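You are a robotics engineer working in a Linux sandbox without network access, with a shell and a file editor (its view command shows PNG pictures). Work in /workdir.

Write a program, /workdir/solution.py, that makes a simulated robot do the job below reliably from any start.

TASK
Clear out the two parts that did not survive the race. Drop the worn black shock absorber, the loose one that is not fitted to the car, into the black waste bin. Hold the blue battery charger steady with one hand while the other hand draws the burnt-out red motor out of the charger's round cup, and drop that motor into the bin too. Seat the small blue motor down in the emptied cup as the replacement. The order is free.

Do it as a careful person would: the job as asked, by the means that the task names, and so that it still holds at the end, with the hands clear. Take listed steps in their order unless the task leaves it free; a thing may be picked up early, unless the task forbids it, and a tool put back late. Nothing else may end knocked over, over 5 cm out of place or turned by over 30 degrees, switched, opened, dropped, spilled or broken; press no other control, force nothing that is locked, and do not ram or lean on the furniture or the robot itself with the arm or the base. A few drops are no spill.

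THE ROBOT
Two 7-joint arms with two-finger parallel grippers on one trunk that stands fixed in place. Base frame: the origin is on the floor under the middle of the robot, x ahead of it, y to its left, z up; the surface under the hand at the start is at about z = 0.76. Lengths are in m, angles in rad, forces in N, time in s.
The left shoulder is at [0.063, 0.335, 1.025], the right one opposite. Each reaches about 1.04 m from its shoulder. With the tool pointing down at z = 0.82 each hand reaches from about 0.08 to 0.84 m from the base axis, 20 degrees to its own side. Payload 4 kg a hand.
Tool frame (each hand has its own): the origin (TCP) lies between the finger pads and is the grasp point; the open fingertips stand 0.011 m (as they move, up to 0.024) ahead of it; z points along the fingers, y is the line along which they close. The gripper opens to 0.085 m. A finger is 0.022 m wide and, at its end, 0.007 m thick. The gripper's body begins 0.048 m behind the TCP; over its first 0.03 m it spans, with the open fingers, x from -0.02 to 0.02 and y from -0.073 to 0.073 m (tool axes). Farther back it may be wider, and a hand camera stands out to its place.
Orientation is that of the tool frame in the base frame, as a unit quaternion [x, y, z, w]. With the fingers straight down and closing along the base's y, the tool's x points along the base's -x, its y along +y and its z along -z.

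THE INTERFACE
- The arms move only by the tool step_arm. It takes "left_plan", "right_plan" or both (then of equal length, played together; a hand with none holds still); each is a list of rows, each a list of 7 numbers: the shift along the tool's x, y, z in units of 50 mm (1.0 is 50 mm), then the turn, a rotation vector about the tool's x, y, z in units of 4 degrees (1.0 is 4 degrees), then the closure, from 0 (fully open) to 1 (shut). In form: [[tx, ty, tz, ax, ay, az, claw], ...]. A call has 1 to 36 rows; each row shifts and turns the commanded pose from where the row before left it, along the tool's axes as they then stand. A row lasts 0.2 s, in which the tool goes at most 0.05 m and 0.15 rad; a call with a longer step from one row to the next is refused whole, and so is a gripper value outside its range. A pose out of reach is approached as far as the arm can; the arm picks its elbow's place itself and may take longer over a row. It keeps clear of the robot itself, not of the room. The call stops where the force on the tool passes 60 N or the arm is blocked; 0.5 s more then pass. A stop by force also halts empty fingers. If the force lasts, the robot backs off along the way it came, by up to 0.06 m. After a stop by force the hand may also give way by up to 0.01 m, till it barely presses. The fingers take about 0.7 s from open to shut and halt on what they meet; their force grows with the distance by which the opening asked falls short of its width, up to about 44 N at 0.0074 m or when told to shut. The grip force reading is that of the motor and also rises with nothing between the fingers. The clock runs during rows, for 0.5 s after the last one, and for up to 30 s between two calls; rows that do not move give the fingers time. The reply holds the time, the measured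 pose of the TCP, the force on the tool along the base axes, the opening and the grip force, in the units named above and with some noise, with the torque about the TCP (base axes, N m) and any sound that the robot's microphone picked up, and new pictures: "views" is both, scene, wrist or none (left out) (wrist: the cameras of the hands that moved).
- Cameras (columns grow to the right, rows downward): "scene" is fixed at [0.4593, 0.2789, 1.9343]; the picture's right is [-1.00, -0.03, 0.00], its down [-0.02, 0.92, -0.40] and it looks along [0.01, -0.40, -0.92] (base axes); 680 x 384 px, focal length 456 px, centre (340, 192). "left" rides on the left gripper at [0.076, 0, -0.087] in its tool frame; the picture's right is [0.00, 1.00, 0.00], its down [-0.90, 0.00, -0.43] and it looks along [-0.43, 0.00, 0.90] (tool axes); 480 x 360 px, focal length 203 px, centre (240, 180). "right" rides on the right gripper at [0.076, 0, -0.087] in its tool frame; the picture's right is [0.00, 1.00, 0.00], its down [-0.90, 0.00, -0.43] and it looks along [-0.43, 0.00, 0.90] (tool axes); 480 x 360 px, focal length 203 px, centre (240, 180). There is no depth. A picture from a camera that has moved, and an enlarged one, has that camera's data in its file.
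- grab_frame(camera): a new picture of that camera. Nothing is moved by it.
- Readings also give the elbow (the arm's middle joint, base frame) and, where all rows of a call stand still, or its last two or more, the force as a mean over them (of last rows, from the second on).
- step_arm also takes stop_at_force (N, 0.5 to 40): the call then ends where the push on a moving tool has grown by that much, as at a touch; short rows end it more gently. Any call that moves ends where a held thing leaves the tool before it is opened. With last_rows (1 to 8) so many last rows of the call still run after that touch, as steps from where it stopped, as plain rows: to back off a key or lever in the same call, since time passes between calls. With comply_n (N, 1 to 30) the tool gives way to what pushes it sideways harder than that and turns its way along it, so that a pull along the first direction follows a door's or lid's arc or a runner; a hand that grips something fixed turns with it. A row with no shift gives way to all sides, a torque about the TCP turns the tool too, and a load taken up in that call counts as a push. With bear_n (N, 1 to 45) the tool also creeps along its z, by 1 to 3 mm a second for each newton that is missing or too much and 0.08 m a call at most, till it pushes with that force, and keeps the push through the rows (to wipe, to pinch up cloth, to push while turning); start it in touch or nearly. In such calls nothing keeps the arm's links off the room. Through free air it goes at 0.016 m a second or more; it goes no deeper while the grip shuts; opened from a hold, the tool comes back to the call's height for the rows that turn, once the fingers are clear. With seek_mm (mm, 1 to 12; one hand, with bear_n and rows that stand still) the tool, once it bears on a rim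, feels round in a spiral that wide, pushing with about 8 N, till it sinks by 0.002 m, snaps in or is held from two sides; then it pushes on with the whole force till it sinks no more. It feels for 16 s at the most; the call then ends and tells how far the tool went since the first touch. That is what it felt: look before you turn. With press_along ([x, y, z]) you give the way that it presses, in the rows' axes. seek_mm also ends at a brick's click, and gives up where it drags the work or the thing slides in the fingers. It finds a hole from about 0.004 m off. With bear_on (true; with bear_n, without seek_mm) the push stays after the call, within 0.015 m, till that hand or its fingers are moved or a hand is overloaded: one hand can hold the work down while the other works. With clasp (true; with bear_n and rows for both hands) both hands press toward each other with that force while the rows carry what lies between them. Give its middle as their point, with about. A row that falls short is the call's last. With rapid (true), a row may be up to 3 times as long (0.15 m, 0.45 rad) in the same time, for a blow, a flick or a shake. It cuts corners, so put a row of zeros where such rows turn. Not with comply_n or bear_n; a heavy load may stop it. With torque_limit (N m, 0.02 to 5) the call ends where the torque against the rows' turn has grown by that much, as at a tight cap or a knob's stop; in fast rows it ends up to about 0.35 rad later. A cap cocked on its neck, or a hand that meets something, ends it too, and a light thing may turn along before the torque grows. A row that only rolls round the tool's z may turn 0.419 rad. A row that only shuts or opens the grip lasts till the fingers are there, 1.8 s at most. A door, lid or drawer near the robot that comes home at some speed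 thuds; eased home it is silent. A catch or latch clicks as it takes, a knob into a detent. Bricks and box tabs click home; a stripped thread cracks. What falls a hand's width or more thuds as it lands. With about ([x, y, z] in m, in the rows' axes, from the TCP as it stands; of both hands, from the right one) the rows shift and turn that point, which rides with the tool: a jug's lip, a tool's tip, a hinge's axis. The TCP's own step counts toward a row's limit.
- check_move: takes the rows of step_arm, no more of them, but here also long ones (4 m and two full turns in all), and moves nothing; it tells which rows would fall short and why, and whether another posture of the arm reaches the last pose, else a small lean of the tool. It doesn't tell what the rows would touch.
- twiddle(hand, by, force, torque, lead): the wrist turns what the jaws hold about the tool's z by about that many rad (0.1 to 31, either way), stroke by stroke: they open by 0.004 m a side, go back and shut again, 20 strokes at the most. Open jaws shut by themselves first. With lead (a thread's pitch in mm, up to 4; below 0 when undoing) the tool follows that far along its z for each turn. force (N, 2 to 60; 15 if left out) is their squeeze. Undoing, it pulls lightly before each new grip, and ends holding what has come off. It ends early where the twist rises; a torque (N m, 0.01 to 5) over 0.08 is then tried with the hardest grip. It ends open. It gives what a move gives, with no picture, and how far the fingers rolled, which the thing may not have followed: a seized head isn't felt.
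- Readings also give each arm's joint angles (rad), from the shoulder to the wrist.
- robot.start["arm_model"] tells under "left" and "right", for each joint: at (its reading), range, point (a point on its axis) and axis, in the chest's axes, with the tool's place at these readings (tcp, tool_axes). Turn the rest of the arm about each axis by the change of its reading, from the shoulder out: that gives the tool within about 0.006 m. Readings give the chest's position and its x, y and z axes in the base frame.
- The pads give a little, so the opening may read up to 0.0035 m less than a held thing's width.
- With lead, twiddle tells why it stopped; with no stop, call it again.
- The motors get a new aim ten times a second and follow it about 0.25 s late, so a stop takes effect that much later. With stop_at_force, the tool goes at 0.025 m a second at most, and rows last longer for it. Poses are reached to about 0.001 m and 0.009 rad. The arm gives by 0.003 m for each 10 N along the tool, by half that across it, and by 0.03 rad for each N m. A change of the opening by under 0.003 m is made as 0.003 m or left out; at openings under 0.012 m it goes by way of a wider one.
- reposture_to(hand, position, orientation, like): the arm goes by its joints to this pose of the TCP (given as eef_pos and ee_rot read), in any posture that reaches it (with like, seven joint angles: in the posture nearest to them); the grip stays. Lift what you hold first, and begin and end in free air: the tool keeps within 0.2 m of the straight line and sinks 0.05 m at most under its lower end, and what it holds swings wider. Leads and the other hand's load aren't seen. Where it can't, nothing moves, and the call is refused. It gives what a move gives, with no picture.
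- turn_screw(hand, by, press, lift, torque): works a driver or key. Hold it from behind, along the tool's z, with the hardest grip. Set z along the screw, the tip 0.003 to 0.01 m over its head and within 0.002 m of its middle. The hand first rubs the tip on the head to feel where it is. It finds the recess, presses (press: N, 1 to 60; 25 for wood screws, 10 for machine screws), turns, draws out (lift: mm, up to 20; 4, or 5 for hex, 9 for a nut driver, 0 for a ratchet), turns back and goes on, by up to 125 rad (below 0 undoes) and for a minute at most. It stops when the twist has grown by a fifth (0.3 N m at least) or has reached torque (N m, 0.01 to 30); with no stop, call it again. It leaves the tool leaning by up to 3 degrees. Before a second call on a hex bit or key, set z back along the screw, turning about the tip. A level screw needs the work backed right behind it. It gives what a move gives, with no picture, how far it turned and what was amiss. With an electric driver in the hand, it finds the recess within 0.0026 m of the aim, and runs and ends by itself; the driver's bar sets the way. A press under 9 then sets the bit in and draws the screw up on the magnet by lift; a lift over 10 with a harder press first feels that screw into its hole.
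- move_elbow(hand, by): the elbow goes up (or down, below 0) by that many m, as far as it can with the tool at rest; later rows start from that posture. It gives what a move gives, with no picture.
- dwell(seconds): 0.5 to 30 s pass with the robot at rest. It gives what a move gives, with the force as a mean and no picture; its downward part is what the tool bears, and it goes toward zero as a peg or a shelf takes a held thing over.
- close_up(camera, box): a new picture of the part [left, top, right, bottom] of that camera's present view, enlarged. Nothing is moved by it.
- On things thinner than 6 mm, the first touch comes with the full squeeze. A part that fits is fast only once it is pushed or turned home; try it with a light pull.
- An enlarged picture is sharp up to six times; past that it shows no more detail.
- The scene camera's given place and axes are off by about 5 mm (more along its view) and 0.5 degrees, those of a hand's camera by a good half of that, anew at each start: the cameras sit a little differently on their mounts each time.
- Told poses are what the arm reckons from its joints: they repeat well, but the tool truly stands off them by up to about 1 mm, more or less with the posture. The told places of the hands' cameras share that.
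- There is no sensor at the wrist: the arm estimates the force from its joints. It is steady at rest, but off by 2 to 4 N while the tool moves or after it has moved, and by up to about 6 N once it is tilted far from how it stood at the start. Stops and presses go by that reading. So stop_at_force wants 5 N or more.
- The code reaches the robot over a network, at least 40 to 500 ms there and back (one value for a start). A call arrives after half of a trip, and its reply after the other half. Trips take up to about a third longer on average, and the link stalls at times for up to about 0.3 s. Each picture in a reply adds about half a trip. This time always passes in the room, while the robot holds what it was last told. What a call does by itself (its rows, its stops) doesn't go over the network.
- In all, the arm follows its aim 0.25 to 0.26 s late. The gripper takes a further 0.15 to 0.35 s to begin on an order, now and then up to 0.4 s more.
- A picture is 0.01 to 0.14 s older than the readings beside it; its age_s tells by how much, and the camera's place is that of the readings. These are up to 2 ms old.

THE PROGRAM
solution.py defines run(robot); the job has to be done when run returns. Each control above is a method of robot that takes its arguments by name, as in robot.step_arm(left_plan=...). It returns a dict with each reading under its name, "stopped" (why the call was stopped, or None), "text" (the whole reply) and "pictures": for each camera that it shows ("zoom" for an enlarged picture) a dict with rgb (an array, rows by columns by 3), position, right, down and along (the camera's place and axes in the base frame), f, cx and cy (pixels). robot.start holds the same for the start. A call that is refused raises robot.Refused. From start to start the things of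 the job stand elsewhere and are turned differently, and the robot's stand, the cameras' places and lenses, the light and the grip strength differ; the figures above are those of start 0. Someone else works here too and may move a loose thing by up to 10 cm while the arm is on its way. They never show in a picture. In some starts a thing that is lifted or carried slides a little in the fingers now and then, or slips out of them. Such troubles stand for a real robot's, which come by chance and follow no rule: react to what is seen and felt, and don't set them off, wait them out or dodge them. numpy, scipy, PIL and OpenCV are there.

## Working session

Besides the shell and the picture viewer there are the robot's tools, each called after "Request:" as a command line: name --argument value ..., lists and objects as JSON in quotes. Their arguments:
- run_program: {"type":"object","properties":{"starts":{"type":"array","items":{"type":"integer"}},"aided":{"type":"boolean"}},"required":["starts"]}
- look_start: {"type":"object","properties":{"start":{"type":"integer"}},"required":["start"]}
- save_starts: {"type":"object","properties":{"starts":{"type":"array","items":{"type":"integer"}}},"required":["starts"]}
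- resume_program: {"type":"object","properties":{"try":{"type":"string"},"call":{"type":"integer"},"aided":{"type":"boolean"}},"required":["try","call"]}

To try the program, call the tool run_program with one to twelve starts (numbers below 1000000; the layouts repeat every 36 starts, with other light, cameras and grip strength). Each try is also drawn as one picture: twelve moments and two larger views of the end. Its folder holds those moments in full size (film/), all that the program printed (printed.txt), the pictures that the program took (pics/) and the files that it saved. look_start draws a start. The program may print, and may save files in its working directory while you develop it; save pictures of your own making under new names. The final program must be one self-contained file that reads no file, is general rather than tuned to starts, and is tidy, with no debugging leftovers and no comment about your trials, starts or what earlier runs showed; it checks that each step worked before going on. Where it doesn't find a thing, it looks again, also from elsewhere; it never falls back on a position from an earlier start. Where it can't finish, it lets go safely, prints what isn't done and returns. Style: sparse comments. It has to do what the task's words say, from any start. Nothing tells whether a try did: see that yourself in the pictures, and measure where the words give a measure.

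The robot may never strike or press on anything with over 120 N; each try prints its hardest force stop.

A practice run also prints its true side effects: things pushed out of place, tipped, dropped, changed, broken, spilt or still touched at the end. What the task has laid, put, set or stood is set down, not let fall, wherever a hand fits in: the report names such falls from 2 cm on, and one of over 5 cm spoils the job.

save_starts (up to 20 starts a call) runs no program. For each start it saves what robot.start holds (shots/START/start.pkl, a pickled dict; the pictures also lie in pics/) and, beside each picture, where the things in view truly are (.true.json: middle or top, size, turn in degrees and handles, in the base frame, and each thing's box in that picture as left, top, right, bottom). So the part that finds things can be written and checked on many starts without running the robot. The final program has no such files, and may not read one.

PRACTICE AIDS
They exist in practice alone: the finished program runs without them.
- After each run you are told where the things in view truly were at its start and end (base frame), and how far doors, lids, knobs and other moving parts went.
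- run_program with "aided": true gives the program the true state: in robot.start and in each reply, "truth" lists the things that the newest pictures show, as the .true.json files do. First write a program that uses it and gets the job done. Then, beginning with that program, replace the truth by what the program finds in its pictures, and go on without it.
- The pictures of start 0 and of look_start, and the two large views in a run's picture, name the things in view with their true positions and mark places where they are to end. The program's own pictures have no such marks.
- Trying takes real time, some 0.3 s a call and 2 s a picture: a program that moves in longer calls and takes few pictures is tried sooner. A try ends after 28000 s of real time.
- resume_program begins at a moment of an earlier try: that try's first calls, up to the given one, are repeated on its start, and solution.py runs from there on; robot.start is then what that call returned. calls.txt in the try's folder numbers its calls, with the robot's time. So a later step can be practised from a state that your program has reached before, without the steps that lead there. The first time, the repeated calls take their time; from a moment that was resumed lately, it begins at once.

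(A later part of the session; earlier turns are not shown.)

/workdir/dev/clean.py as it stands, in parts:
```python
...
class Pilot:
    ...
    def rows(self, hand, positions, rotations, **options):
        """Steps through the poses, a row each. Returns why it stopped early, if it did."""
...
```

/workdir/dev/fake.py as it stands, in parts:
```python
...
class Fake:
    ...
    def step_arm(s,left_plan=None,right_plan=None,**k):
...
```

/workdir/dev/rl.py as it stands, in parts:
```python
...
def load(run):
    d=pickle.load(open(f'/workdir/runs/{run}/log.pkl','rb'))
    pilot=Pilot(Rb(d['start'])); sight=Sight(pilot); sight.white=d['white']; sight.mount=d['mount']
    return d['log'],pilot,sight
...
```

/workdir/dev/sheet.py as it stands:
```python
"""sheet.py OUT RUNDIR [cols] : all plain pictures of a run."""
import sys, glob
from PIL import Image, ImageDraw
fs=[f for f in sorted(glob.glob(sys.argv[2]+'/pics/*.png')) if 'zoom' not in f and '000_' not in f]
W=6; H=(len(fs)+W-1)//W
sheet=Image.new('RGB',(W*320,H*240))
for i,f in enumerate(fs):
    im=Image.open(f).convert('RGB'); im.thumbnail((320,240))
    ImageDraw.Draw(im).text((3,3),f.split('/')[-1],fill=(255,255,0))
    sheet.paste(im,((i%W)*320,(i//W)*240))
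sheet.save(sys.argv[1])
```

Request:
run_program --starts '[763619,900013,900025,900035,900021,900010,900016,900023]'

```text
start 763619: the program ran to its end; ended at 197 s after 107 calls; force stops 0; side effects: none; picture: runs/056_start763619/film.png
truly, at the start (base frame, m): shock absorber middle [0.884, -0.128, 0.781], turned -90.0 degrees; waste bin middle [0.369, -0.281, 0.895], turned 20.0 degrees; battery charger middle [0.6, 0.036, 0.79], turned -107.0 degrees; electric motor middle [0.563, -0.01, 0.829], turned -107.0 degrees; electric motor middle [0.857, 0.106, 0.8], turned 171.0 degrees; charger motor cup top [0.563, -0.01, 0.802], turned -107.0 degrees
truly, at the end (base frame, m): shock absorber middle [0.317, -0.242, 0.771], turned -78.0 degrees; waste bin middle [0.367, -0.286, 0.895], turned 20.0 degrees; battery charger middle [0.6, 0.036, 0.79], turned -107.0 degrees; electric motor middle [0.36, -0.337, 0.782], turned 128.0 degrees; electric motor middle [0.563, -0.009, 0.829], turned 171.0 degrees; charger motor cup top [0.563, -0.01, 0.802], turned -107.0 degrees; charger mode dial middle [0.561, 0.095, 0.81], turned to 0.0 degrees (shut 0.0, open 120.0); motor shaft middle [0.563, -0.009, 0.836], turned to 0.0 degrees (shut 0.0, open 360.0); charger start key middle [0.546, 0.047, 0.802], slid to -0.0 (shut 0.0, open 0.002)
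truly, parts that move: lower washers drawer slides from 0 (shut) to 125 (open) mm: 0 at the start, 0 to 0 on the way, 0 at the end; upper washers drawer slides from 0 (shut) to 125 (open) mm: 0 at the start, 0 to 0 on the way, 0 at the end; upper bearings drawer slides from 0 (shut) to 125 (open) mm: 0 at the start, 0 to 0 on the way, 0 at the end; lower bearings drawer slides from 0 (shut) to 125 (open) mm: 0 at the start, 0 to 0 on the way, 0 at the end; motor shaft turns from 0 (shut) to 360 (open) degrees: -0 at the start, -0 to 5.1 on the way, 0 at the end; charger mode dial turns from 0 (shut) to 120 (open) degrees: 0 at the start, 0 to 0 on the way, 0 at the end; charger start key slides from 0 (shut) to 2 (open) mm: -0 at the start, -0 to -0 on the way, -0 at the end; motor shaft turns from 0 (shut) to 360 (open) degrees: 0 at the start, 0 to 0 on the way, 0 at the end
Done: the shock absorber and the red motor are in the bin, and the blue motor is in the cup.

start 900013: the program ran to its end; ended at 194 s after 98 calls; force stops 0; side effects: none; picture: runs/056_start900013/film.png
truly, at the start (base frame, m): shock absorber middle [0.834, -0.128, 0.781], turned -90.0 degrees; waste bin middle [0.329, -0.308, 0.895], turned 93.0 degrees; battery charger middle [0.595, 0.059, 0.79], turned -124.0 degrees; electric motor middle [0.546, 0.026, 0.829], turned -124.0 degrees; electric motor middle [0.854, 0.147, 0.8], turned 147.0 degrees; charger motor cup top [0.546, 0.026, 0.802], turned -124.0 degrees
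truly, at the end (base frame, m): waste bin middle [0.329, -0.31, 0.895], turned 93.0 degrees; battery charger middle [0.595, 0.059, 0.79], turned -124.0 degrees; electric motor middle [0.546, 0.025, 0.829], turned 147.0 degrees; charger motor cup top [0.546, 0.026, 0.802], turned -124.0 degrees; motor shaft middle [0.546, 0.025, 0.836], turned to 0.0 degrees (shut 0.0, open 360.0); charger mode dial middle [0.576, 0.127, 0.81], turned to 0.0 degrees (shut 0.0, open 120.0); charger start key middle [0.547, 0.086, 0.802], slid to -0.0 (shut 0.0, open 0.002); upper washers drawer middle [0.93, 0.269, 1.008], slid to 0.0 (shut 0.0, open 0.125); front right car wheel middle [0.656, -0.227, 0.793], turned to -0.0 degrees (shut 0.0, open 360.0); battery charger cord middle [0.71, -0.034, 0.795]; front suspension arm middle [0.651, -0.262, 0.782], turned to -0.0 degrees (shut 0.0, open 6.0); lower washers drawer middle [0.93, 0.269, 0.935], slid to 0.0 (shut 0.0, open 0.125)
truly, parts that move: lower washers drawer slides from 0 (shut) to 125 (open) mm: 0 at the start, 0 to 0 on the way, 0 at the end; motor shaft turns from 0 (shut) to 360 (open) degrees: 0 at the start, 0 to 1.4 on the way, 0 at the end; charger mode dial turns from 0 (shut) to 120 (open) degrees: 0 at the start, 0 to 0 on the way, 0 at the end; charger start key slides from 0 (shut) to 2 (open) mm: -0 at the start, -0 to -0 on the way, -0 at the end; motor shaft turns from 0 (shut) to 360 (open) degrees: -0 at the start, -0 to -0 on the way, -0 at the end; motor shaft turns from 0 (shut) to 360 (open) degrees: 0 at the start, 0 to 0 on the way, 0 at the end; front right car wheel turns from 0 (shut) to 360 (open) degrees: -0 at the start, -0 to -0 on the way, -0 at the end; upper bearings drawer slides from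 0 (shut) to 125 (open) mm: 0 at the start, 0 to 0 on the way, 0 at the end
Done: the shock absorber and the red motor are in the bin, and the blue motor is in the cup.

start 900025: the program ran to its end; ended at 245 s after 125 calls; force stops 0; side effects: none; picture: runs/056_start900025/film.png
truly, at the start (base frame, m): shock absorber middle [0.834, -0.078, 0.781], turned -90.0 degrees; waste bin middle [0.3, -0.217, 0.895], turned -152.0 degrees; battery charger middle [0.603, 0.134, 0.79], turned -57.0 degrees; electric motor middle [0.615, 0.076, 0.829], turned -57.0 degrees; electric motor middle [0.778, 0.133, 0.8], turned -169.0 degrees; charger motor cup top [0.615, 0.076, 0.802], turned -57.0 degrees
truly, at the end (base frame, m): waste bin middle [0.298, -0.219, 0.895], turned -152.0 degrees; battery charger middle [0.603, 0.134, 0.79], turned -57.0 degrees; electric motor middle [0.615, 0.077, 0.829], turned 172.0 degrees; spray bottle trigger middle [0.835, -0.522, 0.985], turned to -0.0 degrees (shut 0.0, open 20.0); motor shaft middle [0.615, 0.077, 0.836], turned to 0.0 degrees (shut 0.0, open 360.0); oil bottle cap middle [0.755, -0.53, 0.863], turned -90.0 degrees; charger mode dial middle [0.533, 0.142, 0.81], turned to 0.0 degrees (shut 0.0, open 120.0); charger start key middle [0.56, 0.1, 0.802], slid to -0.0 (shut 0.0, open 0.002); measuring cup middle [0.67, -0.525, 0.79], turned -90.0 degrees; upper washers drawer middle [0.93, 0.319, 1.008], slid to 0.0 (shut 0.0, open 0.125); shock oil bottle middle [0.755, -0.53, 0.814], turned -90.0 degrees; battery pack middle [0.575, -0.56, 0.771], turned -87.0 degrees; battery pack middle [0.505, -0.57, 0.771], turned -94.0 degrees; battery charger cord middle [0.745, 0.061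, 0.79]; spray bottle middle [0.872, -0.522, 0.895], turned 0.0 degrees
truly, parts that move: motor shaft turns from 0 (shut) to 360 (open) degrees: 0 at the start, 0 to 0 on the way, 0 at the end; lower washers drawer slides from 0 (shut) to 125 (open) mm: 0 at the start, 0 to 0 on the way, 0 at the end; upper washers drawer slides from 0 (shut) to 125 (open) mm: 0 at the start, 0 to 0 on the way, 0 at the end; upper bearings drawer slides from 0 (shut) to 125 (open) mm: 0 at the start, 0 to 0 on the way, 0 at the end; lower bearings drawer slides from 0 (shut) to 125 (open) mm: 0 at the start, 0 to 0 on the way, 0 at the end; charger mode dial turns from 0 (shut) to 120 (open) degrees: 0 at the start, 0 to 0 on the way, 0 at the end; motor shaft turns from 0 (shut) to 360 (open) degrees: 0 at the start, 0 to 0 on the way, -0 at the end; charger start key slides from 0 (shut) to 2 (open) mm: -0 at the start, -0 to -0 on the way, -0 at the end
Done: the shock absorber and the red motor are in the bin, and the blue motor is in the cup.

start 900035: the program ran to its end; ended at 184 s after 95 calls; force stops 0; side effects: none; picture: runs/056_start900035/film.png
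truly, at the start (base frame, m): shock absorber middle [0.934, -0.078, 0.781], turned -90.0 degrees; waste bin middle [0.466, -0.209, 0.895], turned -72.0 degrees; battery charger middle [0.665, 0.076, 0.79], turned 8.0 degrees; electric motor middle [0.723, 0.062, 0.829], turned 8.0 degrees; electric motor middle [0.998, 0.159, 0.8], turned -22.0 degrees; charger motor cup top [0.723, 0.061, 0.802], turned 8.0 degrees
truly, at the end (base frame, m): waste bin middle [0.466, -0.209, 0.895], turned -72.0 degrees; battery charger middle [0.665, 0.076, 0.79], turned 8.0 degrees; electric motor middle [0.494, -0.233, 0.791], turned 43.0 degrees; electric motor middle [0.721, 0.061, 0.829], turned -17.0 degrees; motor shaft middle [0.721, 0.061, 0.836], turned to -0.0 degrees (shut 0.0, open 360.0); charger mode dial middle [0.628, 0.016, 0.81], turned to 0.0 degrees (shut 0.0, open 120.0); charger start key middle [0.677, 0.022, 0.802], slid to -0.0 (shut 0.0, open 0.002); kitchen scale middle [0.42, -0.55, 0.769], turned -90.0 degrees
truly, parts that move: motor shaft turns from 0 (shut) to 360 (open) degrees: -0 at the start, -0 to -0 on the way, -0 at the end; motor shaft turns from 0 (shut) to 360 (open) degrees: -0 at the start, -0 to -0 on the way, -0 at the end; motor shaft turns from 0 (shut) to 360 (open) degrees: 0 at the start, 0 to 0 on the way, 0 at the end; upper washers drawer slides from 0 (shut) to 125 (open) mm: 0 at the start, 0 to 0 on the way, 0 at the end; lower washers drawer slides from 0 (shut) to 125 (open) mm: 0 at the start, 0 to 0 on the way, 0 at the end; upper bearings drawer slides from 0 (shut) to 125 (open) mm: 0 at the start, 0 to 0 on the way, 0 at the end; upper wheel nuts drawer slides from 0 (shut) to 125 (open) mm: 0 at the start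, 0 to 0 on the way, 0 at the end; charger mode dial turns from 0 (shut) to 120 (open) degrees: 0 at the start, 0 to 0 on the way, 0 at the end
Done: the shock absorber and the red motor are in the bin, and the blue motor is in the cup.

start 900021: the program ran to its end; ended at 173 s after 95 calls; force stops 0; side effects: none; picture: runs/056_start900021/film.png
truly, at the start (base frame, m): shock absorber middle [0.834, 0.022, 0.781], turned -90.0 degrees; waste bin middle [0.359, -0.08, 0.895], turned -9.0 degrees; battery charger middle [0.635, 0.143, 0.79], turned -113.0 degrees; electric motor middle [0.593, 0.101, 0.829], turned -113.0 degrees; electric motor middle [0.859, 0.222, 0.8], turned 38.0 degrees; charger motor cup top [0.593, 0.101, 0.802], turned -113.0 degrees
truly, at the end (base frame, m): shock absorber middle [0.316, -0.115, 0.772], turned 24.0 degrees; waste bin middle [0.359, -0.082, 0.895], turned -9.0 degrees; battery charger middle [0.635, 0.143, 0.79], turned -113.0 degrees; electric motor middle [0.393, -0.142, 0.782], turned 144.0 degrees; electric motor middle [0.594, 0.101, 0.829], turned 43.0 degrees; charger motor cup top [0.593, 0.101, 0.802], turned -113.0 degrees; battery pack middle [0.668, 0.47, 0.771], turned -82.0 degrees; lower washers drawer middle [0.93, 0.419, 0.935], slid to 0.0 (shut 0.0, open 0.125)
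truly, parts that move: motor shaft turns from 0 (shut) to 360 (open) degrees: 0 at the start, 0 to 2.8 on the way, 0 at the end; charger mode dial turns from 0 (shut) to 120 (open) degrees: 0 at the start, 0 to 0 on the way, 0 at the end; charger start key slides from 0 (shut) to 2 (open) mm: -0 at the start, -0 to -0 on the way, -0 at the end; motor shaft turns from 0 (shut) to 360 (open) degrees: 0 at the start, 0 to 0 on the way, 0 at the end; motor shaft turns from 0 (shut) to 360 (open) degrees: 0 at the start, 0 to 0 on the way, 0 at the end; front right car wheel turns from 0 (shut) to 360 (open) degrees: -0 at the start, -0 to -0 on the way, -0 at the end; rear right car wheel turns from 0 (shut) to 360 (open) degrees: -0 at the start, -0 to -0 on the way, -0 at the end; rear suspension arm turns from 0 (shut) to 6 (open) degrees: -0 at the start, -0 to -0 on the way, -0 at the end
Done: the shock absorber and the red motor are in the bin, and the blue motor is in the cup.

start 900010: the program ran to its end; ended at 160 s after 95 calls; force stops 0; side effects: none; picture: runs/056_start900010/film.png
truly, at the start (base frame, m): shock absorber middle [0.834, -0.078, 0.781], turned -90.0 degrees; waste bin middle [0.402, -0.286, 0.895], turned 89.0 degrees; battery charger middle [0.606, 0.071, 0.79], turned -149.0 degrees; electric motor middle [0.548, 0.061, 0.829], turned -149.0 degrees; electric motor middle [0.781, -0.026, 0.8], turned -4.0 degrees; charger motor cup top [0.548, 0.061, 0.802], turned -149.0 degrees
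truly, at the end (base frame, m): shock absorber middle [0.399, -0.295, 0.772], turned -110.0 degrees; waste bin middle [0.401, -0.287, 0.895], turned 89.0 degrees; battery charger middle [0.606, 0.071, 0.79], turned -149.0 degrees; electric motor middle [0.351, -0.331, 0.794], turned -134.0 degrees; electric motor middle [0.549, 0.061, 0.829], turned 1.0 degrees; charger motor cup top [0.548, 0.061, 0.802], turned -149.0 degrees; front right car wheel middle [0.656, -0.177, 0.793], turned to -0.0 degrees (shut 0.0, open 360.0); motor shaft middle [0.549, 0.061, 0.836], turned to 0.0 degrees (shut 0.0, open 360.0); front suspension arm middle [0.651, -0.212, 0.782], turned to -0.0 degrees (shut 0.0, open 6.0); battery charger cord middle [0.697, 0.006, 0.794]; front left car wheel middle [0.644, -0.326, 0.793], turned to -0.0 degrees (shut 0.0, open 360.0)
truly, parts that move: charger mode dial turns from 0 (shut) to 120 (open) degrees: 0 at the start, 0 to 0 on the way, 0 at the end; motor shaft turns from 0 (shut) to 360 (open) degrees: 0 at the start, -14.3 to 0 on the way, 0 at the end; charger start key slides from 0 (shut) to 2 (open) mm: -0 at the start, -0 to -0 on the way, -0 at the end; motor shaft turns from 0 (shut) to 360 (open) degrees: 0 at the start, 0 to 0 on the way, 0 at the end; motor shaft turns from 0 (shut) to 360 (open) degrees: 0 at the start, 0 to 0 on the way, 0 at the end; front right car wheel turns from 0 (shut) to 360 (open) degrees: -0 at the start, -0 to -0 on the way, -0 at the end; front left car wheel turns from 0 (shut) to 360 (open) degrees: -0 at the start, -0 to -0 on the way, -0 at the end; front suspension arm turns from 0 (shut) to 6 (open) degrees: -0 at the start, -0 to -0 on the way, -0 at the end
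Done: the shock absorber and the red motor are in the bin, and the blue motor is in the cup.

start 900016: the program ran to its end; ended at 293 s after 143 calls; force stops 0; side effects: none; picture: runs/056_start900016/film.png
truly, at the start (base frame, m): shock absorber middle [0.834, -0.028, 0.781], turned -90.0 degrees; waste bin middle [0.364, 0.039, 0.895], turned -58.0 degrees; battery charger middle [0.65, 0.18, 0.79], turned -90.0 degrees; electric motor middle [0.628, 0.125, 0.829], turned -90.0 degrees; electric motor middle [0.893, 0.214, 0.8], turned 24.0 degrees; charger motor cup top [0.628, 0.125, 0.802], turned -90.0 degrees
truly, at the end (base frame, m): waste bin middle [0.363, 0.039, 0.895], turned -58.0 degrees; battery charger middle [0.65, 0.18, 0.79], turned -90.0 degrees; electric motor middle [0.306, 0.024, 0.782], turned -98.0 degrees; electric motor middle [0.629, 0.126, 0.829], turned 71.0 degrees; charger motor cup top [0.628, 0.125, 0.802], turned -90.0 degrees
truly, parts that move: motor shaft turns from 0 (shut) to 360 (open) degrees: 0 at the start, 0 to 0.6 on the way, -0 at the end; motor shaft turns from 0 (shut) to 360 (open) degrees: 0 at the start, 0 to 0 on the way, 0 at the end; motor shaft turns from 0 (shut) to 360 (open) degrees: 0 at the start, 0 to 0 on the way, 0 at the end; charger mode dial turns from 0 (shut) to 120 (open) degrees: 0 at the start, 0 to 0 on the way, 0 at the end; charger start key slides from 0 (shut) to 2 (open) mm: -0 at the start, -0 to -0 on the way, -0 at the end; lower washers drawer slides from 0 (shut) to 125 (open) mm: 0 at the start, 0 to 0 on the way, 0 at the end; upper bearings drawer slides from 0 (shut) to 125 (open) mm: 0 at the start, 0 to 0 on the way, 0 at the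 end; front right car wheel turns from 0 (shut) to 360 (open) degrees: -0 at the start, -0 to -0 on the way, -0 at the end
Done: the shock absorber and the red motor are in the bin, and the blue motor is in the cup.

start 900023: the program ran to its end; ended at 194 s after 106 calls; force stops 0; side effects: caliper was pushed out of place; picture: runs/056_start900023/film.png
truly, at the start (base frame, m): shock absorber middle [0.884, -0.128, 0.781], turned -90.0 degrees; waste bin middle [0.369, -0.281, 0.895], turned 20.0 degrees; battery charger middle [0.6, 0.036, 0.79], turned -107.0 degrees; electric motor middle [0.563, -0.01, 0.829], turned -107.0 degrees; electric motor middle [0.857, 0.106, 0.8], turned 171.0 degrees; charger motor cup top [0.563, -0.01, 0.802], turned -107.0 degrees
truly, at the end (base frame, m): waste bin middle [0.369, -0.283, 0.895], turned 20.0 degrees; battery charger middle [0.6, 0.036, 0.79], turned -107.0 degrees; electric motor middle [0.395, -0.325, 0.782], turned -176.0 degrees; electric motor middle [0.564, -0.009, 0.829], turned 166.0 degrees; charger motor cup top [0.563, -0.01, 0.802], turned -107.0 degrees; motor shaft middle [0.564, -0.009, 0.836], turned to 0.0 degrees (shut 0.0, open 360.0); charger mode dial middle [0.561, 0.095, 0.81], turned to 0.0 degrees (shut 0.0, open 120.0); charger start key middle [0.546, 0.047, 0.802], slid to -0.0 (shut 0.0, open 0.002); front right car wheel middle [0.706, -0.227, 0.793], turned to -0.0 degrees (shut 0.0, open 360.0); battery charger cord middle [0.75, -0.031, 0.796]; front suspension arm middle [0.701, -0.262, 0.782], turned to -0.0 degrees (shut 0.0, open 6.0)
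truly, parts that move: lower washers drawer slides from 0 (shut) to 125 (open) mm: 0 at the start, 0 to 0 on the way, 0 at the end; upper washers drawer slides from 0 (shut) to 125 (open) mm: 0 at the start, 0 to 0 on the way, 0 at the end; upper bearings drawer slides from 0 (shut) to 125 (open) mm: 0 at the start, 0 to 0 on the way, 0 at the end; lower bearings drawer slides from 0 (shut) to 125 (open) mm: 0 at the start, 0 to 0 on the way, 0 at the end; lower wheel nuts drawer slides from 0 (shut) to 125 (open) mm: 0 at the start, 0 to 0 on the way, 0 at the end; upper wheel nuts drawer slides from 0 (shut) to 125 (open) mm: 0 at the start, 0 to 0 on the way, 0 at the end; upper spur gears drawer slides from 0 (shut) to 125 (open) mm: 0 at the start, 0 to 0 on the way, 0 at the end; motor shaft turns from 0 (shut) to 360 (open) degrees: -0 at the start, -0 to 2.2 on the way, 0 at the end
Done: the shock absorber and the red motor are in the bin, and the blue motor is in the cup.
```

```bash
cd /workdir/runs; cp ../dev/final_052.py ../solution.py; grep -v '#' 056_start900023/dbg.txt | cut -c1-150 | sed -n '/discard shock/,$p' | head -70; for d in 056*; do echo $d $(grep -A40 'discard shock' $d/dbg.txt | grep -m1 'pinch' | cut -c1-100) $(grep -c '!!' $d/dbg.txt) $(tail -1 $d/dbg.txt); done; python ../dev/sheet.py /workdir/v/x.png 056_start900023
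```

```text
discard shock t=87
 pick_up shock t=87
  close_in shock t=87
   search shock t=87
    forget shock pic19
    look_down_on [0.886 -0.139 0.793] t=87
     -> left
    = shock pic22 [0.886 -0.126 0.781] ax[-0.15 -0.99 0.00]
    lumps 9 [0.872 -0.016 0.795] [0.936 0.012 0.795] cords 69
   come_to r [0.878 -0.122 0.804] az41 t40 w30 m-3.7 t=94
    park left t=100
   = shock pic24 [0.882 -0.129 0.781] ax[-0.19 -0.98 0.00]
   lumps 7 [0.872 -0.004 0.795] [0.888 0.012 0.795] cords 64
   come_to r [0.874 -0.130 0.800] az44 t45 w36 m-1.6 t=110
  pinch r [0.874 -0.130 0.800] az44 t45 w36 m-1.6 t=117
   -> width 0.0160
 throw_away  t=127
  carry  t=127
   -> [0.370 -0.282 1.100] tilt 0
  = bin pic28 [0.370 -0.284 0.760] yaw0
  lower_into_bin  t=135
   -> [0.370 -0.284 0.970]
  = bin pic29 [0.370 -0.284 0.760] yaw0
seat_blue  t=144
 pick_up blue t=144
  close_in blue t=144
   come_to l [0.855 0.109 0.822] az-30 t25 w60 m2.3 t=144
   = blue pic31 [0.858 0.107 0.800] ax[0.00 0.00 1.00]
   come_to l [0.855 0.109 0.822] az-30 t25 w60 m2.5 t=160
  pinch l [0.855 0.109 0.822] az-30 t25 w60 m2.5 t=167
   -> width 0.0356
 hover  t=175
  carry  t=175
   -> [0.558 -0.007 0.911] tilt 25
 lower_into_cup  t=179
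  in_hand  t=179
   -> pic35 moved [0.7 -0.3 -0.6] [0.562 -0.010 0.890] ax[0.00 -0.00 1.00]
  = charger pic36 [0.602 0.038 0.800] yaw-107
  -> True base [0.5653 -0.0088 0.8025] F[-1.1 -0.7 0.7]
 = blue pic36 [0.565 -0.009 0.830] ax[-0.00 0.00 1.00]
 = charger pic38 [0.602 0.037 0.800] yaw-107
 = blue pic39 [0.565 -0.008 0.827] ax[0.00 0.00 1.00]
park left t=187
park right t=191
end t 194.1 cpu 48
056_start763619 pinch r [0.874 -0.131 0.800] az44 t45 w36 m-1.7 t=118 0 end t 196.9 cpu 45
056_start900010 pinch r [0.829 -0.082 0.801] az57 t35 w36 m-0.3 t=87 0 end t 160.3 cpu 41
056_start900013 pinch r [0.825 -0.131 0.800] az41 t40 w46 m-1.9 t=112 0 end t 194.3 cpu 44
056_start900016 pinch r [0.831 -0.027 0.801] az57 t30 w56 m0.2 t=111 3 end t 292.5 cpu 62
056_start900021 pinch r [0.829 0.022 0.801] az52 t30 w56 m-0.0 t=91 0 end t 172.4 cpu 37
056_start900023 pinch r [0.874 -0.130 0.800] az44 t45 w36 m-1.6 t=117 0 end t 194.1 cpu 48
056_start900025 pinch r [0.827 -0.084 0.800] az46 t40 w36 m-1.5 t=121 1 end t 245.0 cpu 51
056_start900035 pinch l [0.922 -0.070 0.799] az-43 t50 w56 m-9.2 t=98 0 end t 184.2 cpu 34
```

View /workdir/v/x.png

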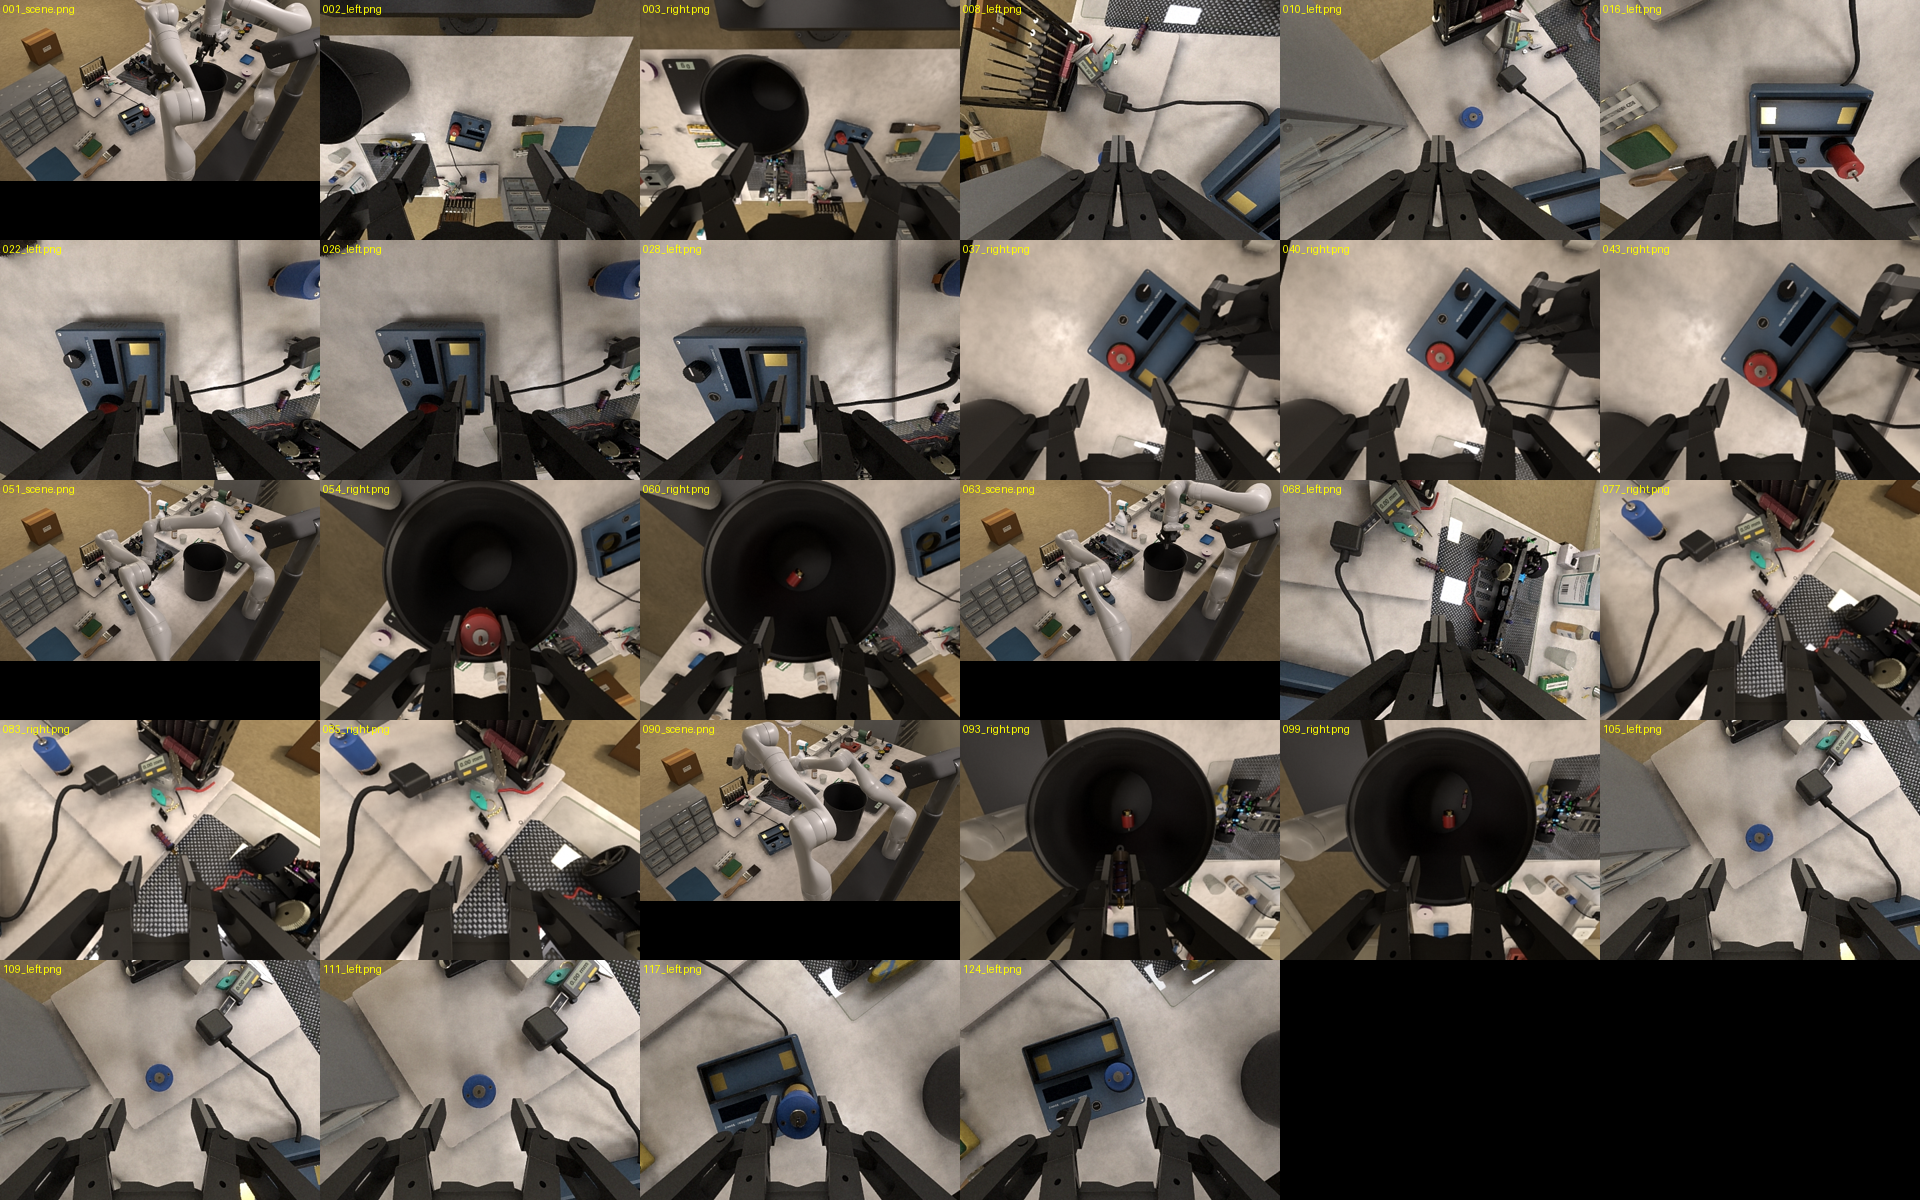

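```bash
cd /workdir/runs/056_start900023; sed -n '62,92p' calls.txt | tr '\n' ';'; ls film; python - <<'E'
import cv2,numpy as np,glob,json
ims=[]
for f in ['001_scene','051_scene','063_scene','090_scene']:
    im=cv2.imread(f'pics/{f}.png'); j=json.load(open(f'pics/{f}.json'))
    d=np.array([0.9,-0.02,0.8])-j['position']; u=j['cx']+j['f']*(d@j['right'])/(d@j['along']); v=j['cy']+j['f']*(d@j['down'])/(d@j['along'])
    ims.append(cv2.resize(im[int(v)-40:int(v)+40,int(u)-40:int(u)+40],(440,440),interpolation=cv2.INTER_CUBIC))
cv2.imwrite('/workdir/v/x.png',np.hstack(ims))
E
cat ../../dev/watch.py; tail -30 ../055_start763619/solution.py
```

```text
62 110.4 s grab_frame;63 110.7 s close_up;64 113.9 s step_arm;65 116.0 s reposture_to;66 116.8 s step_arm;67 117.0 s grab_frame;68 119.4 s step_arm;69 119.5 s grab_frame;70 122.7 s step_arm;71 124.9 s step_arm;72 127.0 s step_arm;73 127.1 s grab_frame;74 135.3 s step_arm;75 135.5 s grab_frame;76 138.5 s step_arm;77 139.8 s step_arm;78 140.8 s step_arm;79 142.7 s step_arm;80 142.8 s grab_frame;81 144.5 s step_arm;82 154.2 s step_arm;83 159.2 s reposture_to;84 160.0 s step_arm;85 160.2 s grab_frame;86 160.5 s close_up;87 166.6 s step_arm;88 166.7 s grab_frame;89 168.9 s step_arm;90 169.1 s grab_frame;91 171.4 s step_arm;92 172.9 s step_arm;00_0s.png
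01_12s.png
02_31s.png
03_53s.png
04_65s.png
05_81s.png
06_88s.png
07_107s.png
08_123s.png
09_143s.png
10_167s.png
11_194s.png
import cv2, numpy as np
def run(robot):
    ims = []
    for k in range(2):
        for cam in ("left", "scene"):
            p = robot.grab_frame(camera=cam)["pictures"][cam]
            ims.append(cv2.resize(np.ascontiguousarray(p["rgb"]), (640, 440)))
        robot.dwell(seconds=5)
    print(robot.start["left_eef_pos"], robot.start["left_width"], robot.start["left_force"])
    cv2.imwrite("wait.png", np.vstack([np.hstack(ims[:2]), np.hstack(ims[2:])])[..., ::-1])
import cv2, numpy as np, pickle
def run(robot):
    s = robot.start
    print(s["text"][:700])
    pickle.dump({k: v for k, v in robot.start.items() if k != "pictures"}, open("st.pkl", "wb"))
    a = robot.close_up(camera="scene", box=[70, 90, 300, 290])["pictures"]["zoom"]["rgb"]
    b = robot.grab_frame(camera="left")["pictures"]["left"]["rgb"]
    cv2.imwrite("wait.png", np.hstack([cv2.resize(np.ascontiguousarray(a), (800, 696)), cv2.resize(np.ascontiguousarray(b), (928, 696))])[..., ::-1])
```

View /workdir/v/x.png

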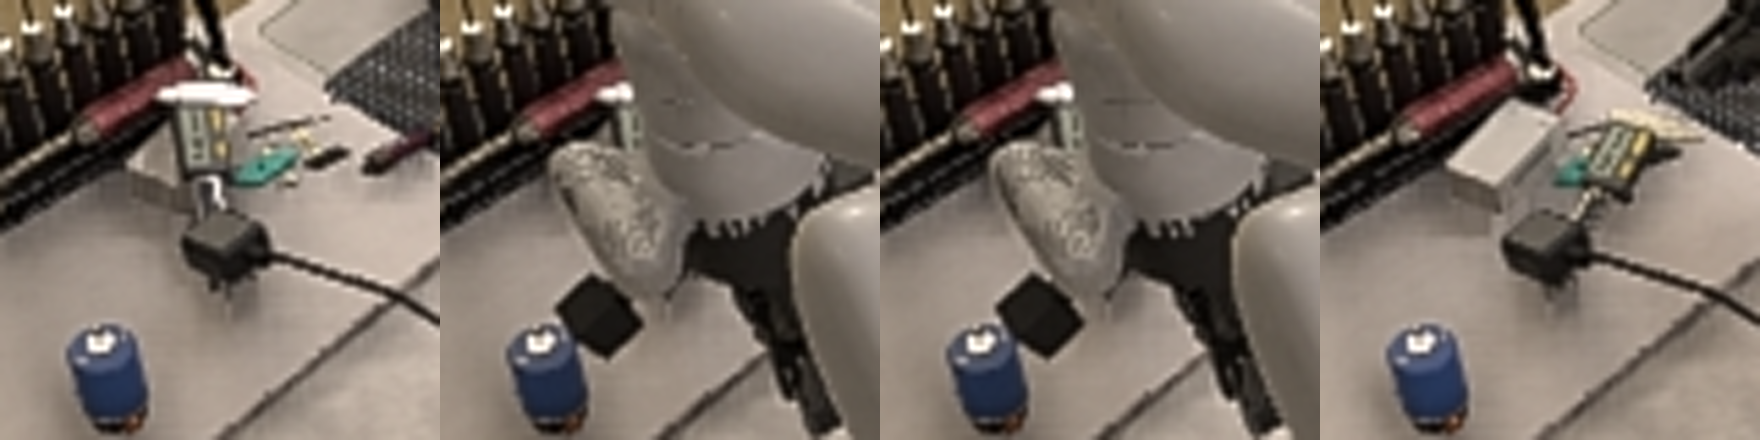

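```bash
cd /workdir/runs; cat > ../dev/cal.py <<'E'
"""Rectified crops of the caliper region over time. usage: cal.py OUT X Y RUN..."""
import sys,cv2,numpy as np,glob,json
out=sys.argv[1]; cx,cy=map(float,sys.argv[2:4]); rows=[]
N=10; S=170
for run in sys.argv[4:]:
    T=[l.split() for l in open(f'{run}/calls.txt')]; T=[float(l[1]) for l in T if l[3] in('grab_frame','close_up')]
    fs=[f for f in sorted(glob.glob(f'{run}/pics/*.png')) if not f.split('/')[-1].startswith('000')]
    ims=[]
    for f,t in zip(fs,T):
        if 'zoom' in f: continue
        j=json.load(open(f[:-4]+'.json')); im=cv2.imread(f)
        a,b=np.meshgrid(np.linspace(0.1,-0.1,S),np.linspace(0.1,-0.1,S))
        d=np.dstack([cx+b,cy+a,0*a+0.8])-j['position']; z=d@j['along']
        u=j['cx']+j['f']*(d@j['right'])/z; v=j['cy']+j['f']*(d@j['down'])/z
        c=S//2
        if z.min()<0.03 or not(30<u[c,c]<im.shape[1]-30 and 10<v[c,c]<im.shape[0]*(0.95 if 'scene' in f else 0.6)): continue
        if 'scene' not in f and z[c,c]>0.45: continue
        r=cv2.remap(im,u.astype('f4'),v.astype('f4'),cv2.INTER_CUBIC); cv2.putText(r,f'{run[9:]} {t:.0f}s',(2,12),0,0.42,(0,255,255),1); ims.append(r)
    if len(ims)>N: ims=[ims[int(k)] for k in np.linspace(0,len(ims)-1,N)]
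    rows.append(np.hstack(ims+[ims[0]*0]*(N-len(ims))))
cv2.imwrite(out,np.vstack(rows))
E
L=$(for d in 0*_start*; do n=${d#*start}; [ $((n%36)) = 23 ] && [ -f $d/film.png ] && echo $d; done); echo $L; python ../dev/cal.py /workdir/v/x.png 0.93 -0.03 030_start131 034_start167 037_start233195 054_start763619 056_start763619 056_start900023
```

```text
017_start23 020_start23 030_start131 031_start131 032_start131 034_start167 037_start233195 038_start131 039_start131 040_start131 041_start131 042_start131 047_start691619 054_start763619 055_start763619 056_start763619 056_start900023
```

View /workdir/v/x.png

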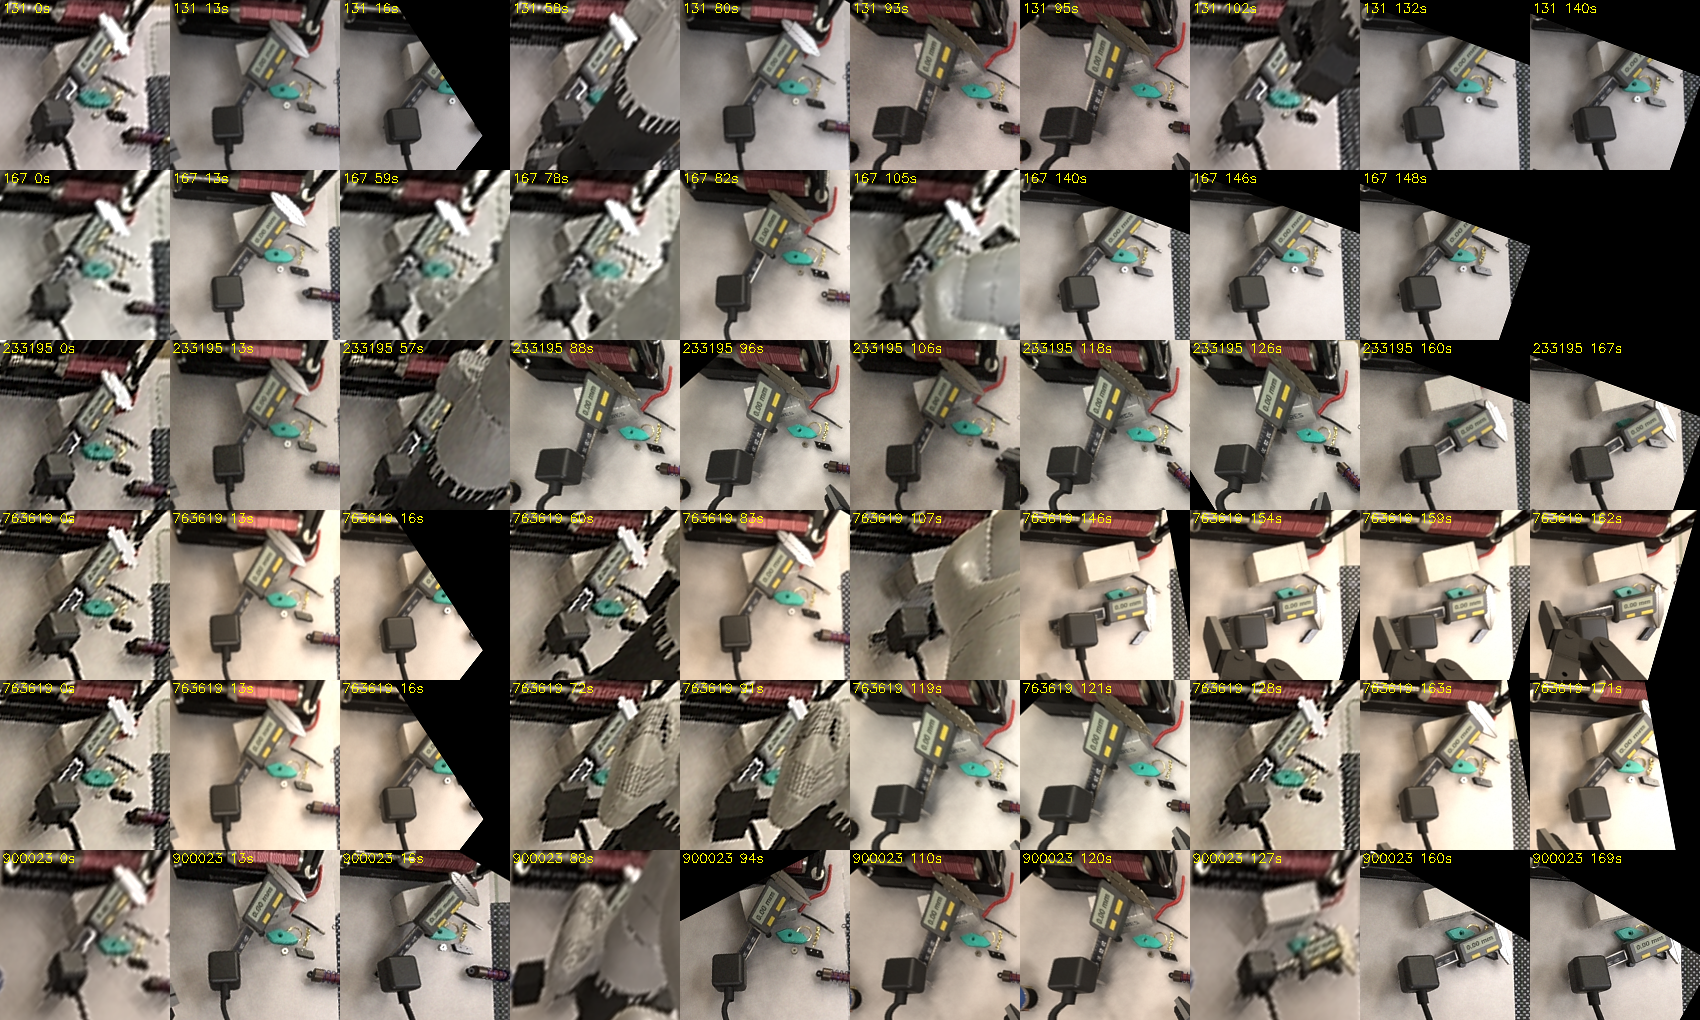

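```bash
cd /workdir; cat > solution.py <<'E'
import cv2, numpy as np, pickle
def run(robot):
    s = robot.start
    print([s[k] for k in ("t", "right_eef_pos", "right_width", "right_force")])
    ims = []
    for k in range(2):
        a = robot.close_up(camera="right", box=[100, 0, 380, 210])["pictures"]["zoom"]["rgb"]
        ims.append(cv2.resize(np.ascontiguousarray(a), (560, 420)))
        robot.dwell(seconds=5)
    cv2.imwrite("wait.png", np.hstack(ims)[..., ::-1])
E
```

```text
(no output)
```

Request:
resume_program --try "056_start900023" --call 70

```text
start 900023: the program ran to its end; ended at 135 s after 4 calls; force stops 0; side effects: none; picture: runs/057_start900023/film.png
truly, at the start (base frame, m): shock absorber middle [0.884, -0.128, 0.781], turned -90.0 degrees; waste bin middle [0.369, -0.281, 0.895], turned 20.0 degrees; battery charger middle [0.6, 0.036, 0.79], turned -107.0 degrees; electric motor middle [0.563, -0.01, 0.829], turned -107.0 degrees; electric motor middle [0.857, 0.106, 0.8], turned 171.0 degrees; charger motor cup top [0.563, -0.01, 0.802], turned -107.0 degrees
truly, at the end (base frame, m): shock absorber middle [0.884, -0.127, 0.781], turned -96.0 degrees; waste bin middle [0.369, -0.283, 0.895], turned 20.0 degrees; battery charger middle [0.6, 0.036, 0.79], turned -107.0 degrees; electric motor middle [0.392, -0.325, 0.782], turned 3.0 degrees; electric motor middle [0.857, 0.106, 0.8], turned 171.0 degrees; charger motor cup top [0.563, -0.01, 0.802], turned -107.0 degrees; wire connector middle [0.916, -0.096, 0.776], turned -90.0 degrees; wheel hex spacer middle [0.918, -0.071, 0.776], turned -90.0 degrees; o-ring middle [0.951, -0.135, 0.774], turned -90.0 degrees; tinned wire offcut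 middle [0.954, -0.101, 0.775], turned -90.0 degrees; key ring middle [0.938, -0.074, 0.777], turned -90.0 degrees; servo lead middle [0.865, -0.24, 0.769]; digital caliper middle [0.931, -0.036, 0.797], turned -93.0 degrees; silicone wire offcut middle [0.995, -0.101, 0.775]; small sealed box middle [0.969, -0.039, 0.786], turned -90.0 degrees; charger plug middle [0.88, 0.004, 0.794], turned -87.0 degrees
truly, parts that move: lower washers drawer slides from 0 (shut) to 125 (open) mm: 0 at the start, 0 to 0 on the way, 0 at the end; upper washers drawer slides from 0 (shut) to 125 (open) mm: 0 at the start, 0 to 0 on the way, 0 at the end; upper bearings drawer slides from 0 (shut) to 125 (open) mm: 0 at the start, 0 to 0 on the way, 0 at the end; lower bearings drawer slides from 0 (shut) to 125 (open) mm: 0 at the start, 0 to 0 on the way, 0 at the end; lower wheel nuts drawer slides from 0 (shut) to 125 (open) mm: 0 at the start, 0 to 0 on the way, 0 at the end; upper wheel nuts drawer slides from 0 (shut) to 125 (open) mm: 0 at the start, 0 to 0 on the way, 0 at the end; upper spur gears drawer slides from 0 (shut) to 125 (open) mm: 0 at the start, 0 to 0 on the way, 0 at the end; charger mode dial turns from 0 (shut) to 120 (open) degrees: 0 at the start, 0 to 0 on the way, 0 at the end
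[122.7, [0.8741, -0.131, 0.8003], 0.036, [-1.2, 0.5, 1.5]]
```

Request:
resume_program --try "056_start900023" --call 71

```text
start 900023: the program ran to its end; ended at 137 s after 4 calls; force stops 0; side effects: spare shock is still touched; picture: runs/058_start900023/film.png
truly, at the start (base frame, m): shock absorber middle [0.884, -0.128, 0.781], turned -90.0 degrees; waste bin middle [0.369, -0.281, 0.895], turned 20.0 degrees; battery charger middle [0.6, 0.036, 0.79], turned -107.0 degrees; electric motor middle [0.563, -0.01, 0.829], turned -107.0 degrees; electric motor middle [0.857, 0.106, 0.8], turned 171.0 degrees; charger motor cup top [0.563, -0.01, 0.802], turned -107.0 degrees
truly, at the end (base frame, m): shock absorber middle [0.879, -0.127, 0.781], turned -127.0 degrees; waste bin middle [0.369, -0.283, 0.895], turned 20.0 degrees; battery charger middle [0.6, 0.036, 0.79], turned -107.0 degrees; electric motor middle [0.857, 0.106, 0.8], turned 171.0 degrees; charger motor cup top [0.563, -0.01, 0.802], turned -107.0 degrees; wire connector middle [0.916, -0.096, 0.776], turned -91.0 degrees; digital caliper middle [0.901, -0.058, 0.783], turned -125.0 degrees; o-ring middle [0.951, -0.135, 0.774], turned -90.0 degrees; tinned wire offcut middle [0.954, -0.101, 0.775], turned -90.0 degrees; key ring middle [0.938, -0.074, 0.777], turned -90.0 degrees; servo lead middle [0.865, -0.24, 0.769]; silicone wire offcut middle [0.995, -0.101, 0.775]; small sealed box middle [0.969, -0.039, 0.786], turned -90.0 degrees; charger plug middle [0.879, 0.005, 0.794], turned -87.0 degrees; rear right car wheel middle [0.963, -0.246, 0.793], turned to -0.0 degrees (shut 0.0, open 360.0); servo plug middle [0.942, -0.262, 0.766], turned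 -90.0 degrees
truly, parts that move: rear right car wheel turns from 0 (shut) to 360 (open) degrees: -0 at the start, -0 to -0 on the way, -0 at the end
[124.9, [0.8744, -0.1306, 0.801], 0.016, [-1.5, 0.2, 3.6]]
```

```bash
cd /workdir/runs; cp ../dev/final_052.py ../solution.py; python - <<'E'
import cv2,numpy as np
cv2.imwrite('/workdir/v/x.png',np.vstack([cv2.imread(f'{r}_start900023/wait.png') for r in ('057','058')]))
E
```

```text
(no output)
```

View /workdir/v/x.png

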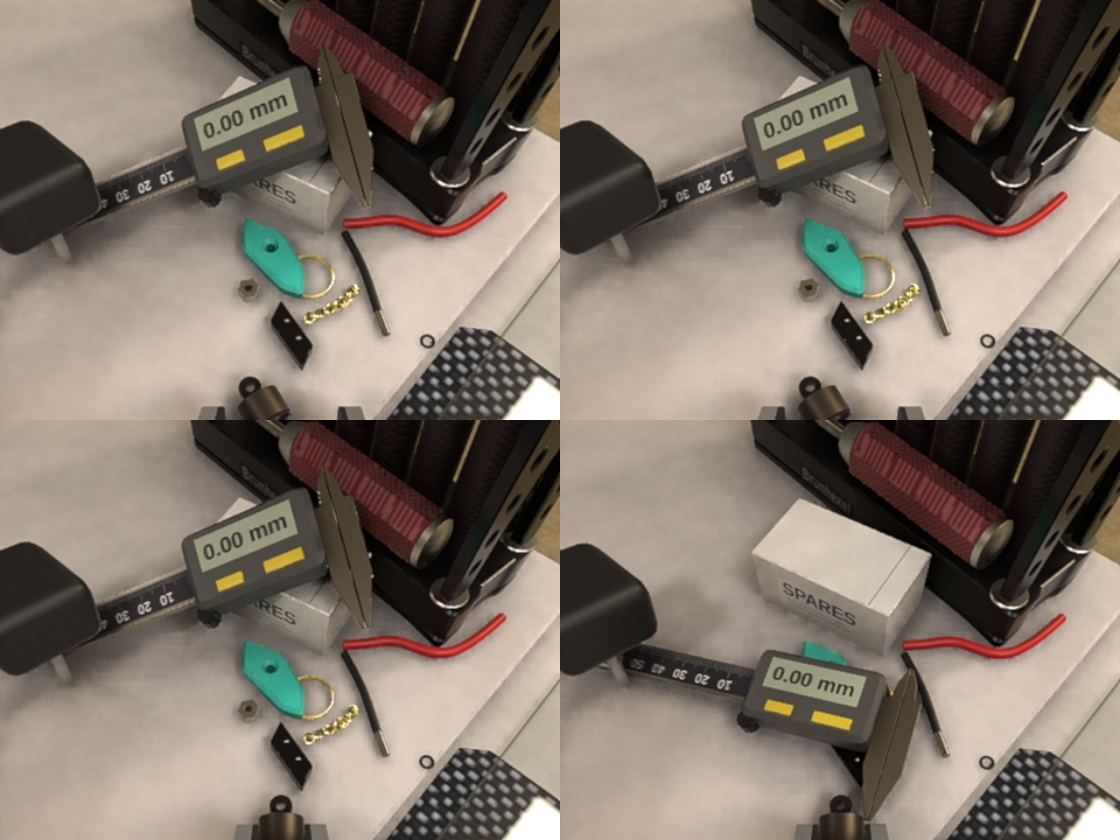

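```bash
cd /workdir; cat > dev/exp_cal.py <<'E'
import numpy as np
from scipy.spatial.transform import Rotation
def run(robot):
    R = Rotation.from_quat(robot.start["right_ee_rot"]).as_matrix()
    def look(tag, r=None):
        t = robot.grab_frame(camera="right")["truth"]
        o = [f"{x['name'][-7:]} {np.round(np.array(x['centre'])*1000,1).tolist()} y{x['yaw']:.1f} t{x['tilt']:.1f}" for x in t if x["name"] in ("digital caliper", "charger plug", "shock absorber") or "board" in x["name"]]
        print(tag, "" if r is None else (r["t"], r["right_eef_pos"][2], r["right_force"][2], r["right_width"]), *o)
    def move(d, w, n=1):
        return robot.step_arm(right_plan=[[*map(float, R.T @ np.array(d) / 0.05 / n), 0, 0, 0, 1 - w / 0.085]] * n, views="none")
    look("start")
    look("up", move([0, 0, 0.003], 0.036))
    look("grip", move([0, 0, 0], 0))
    for k in range(3): look("wait", robot.dwell(seconds=4))
    look("down", move([0, 0, -0.003], 0, 3))
    for k in range(3): look("wait", robot.dwell(seconds=2))
E
cp dev/exp_cal.py solution.py
```

```text
(no output)
```

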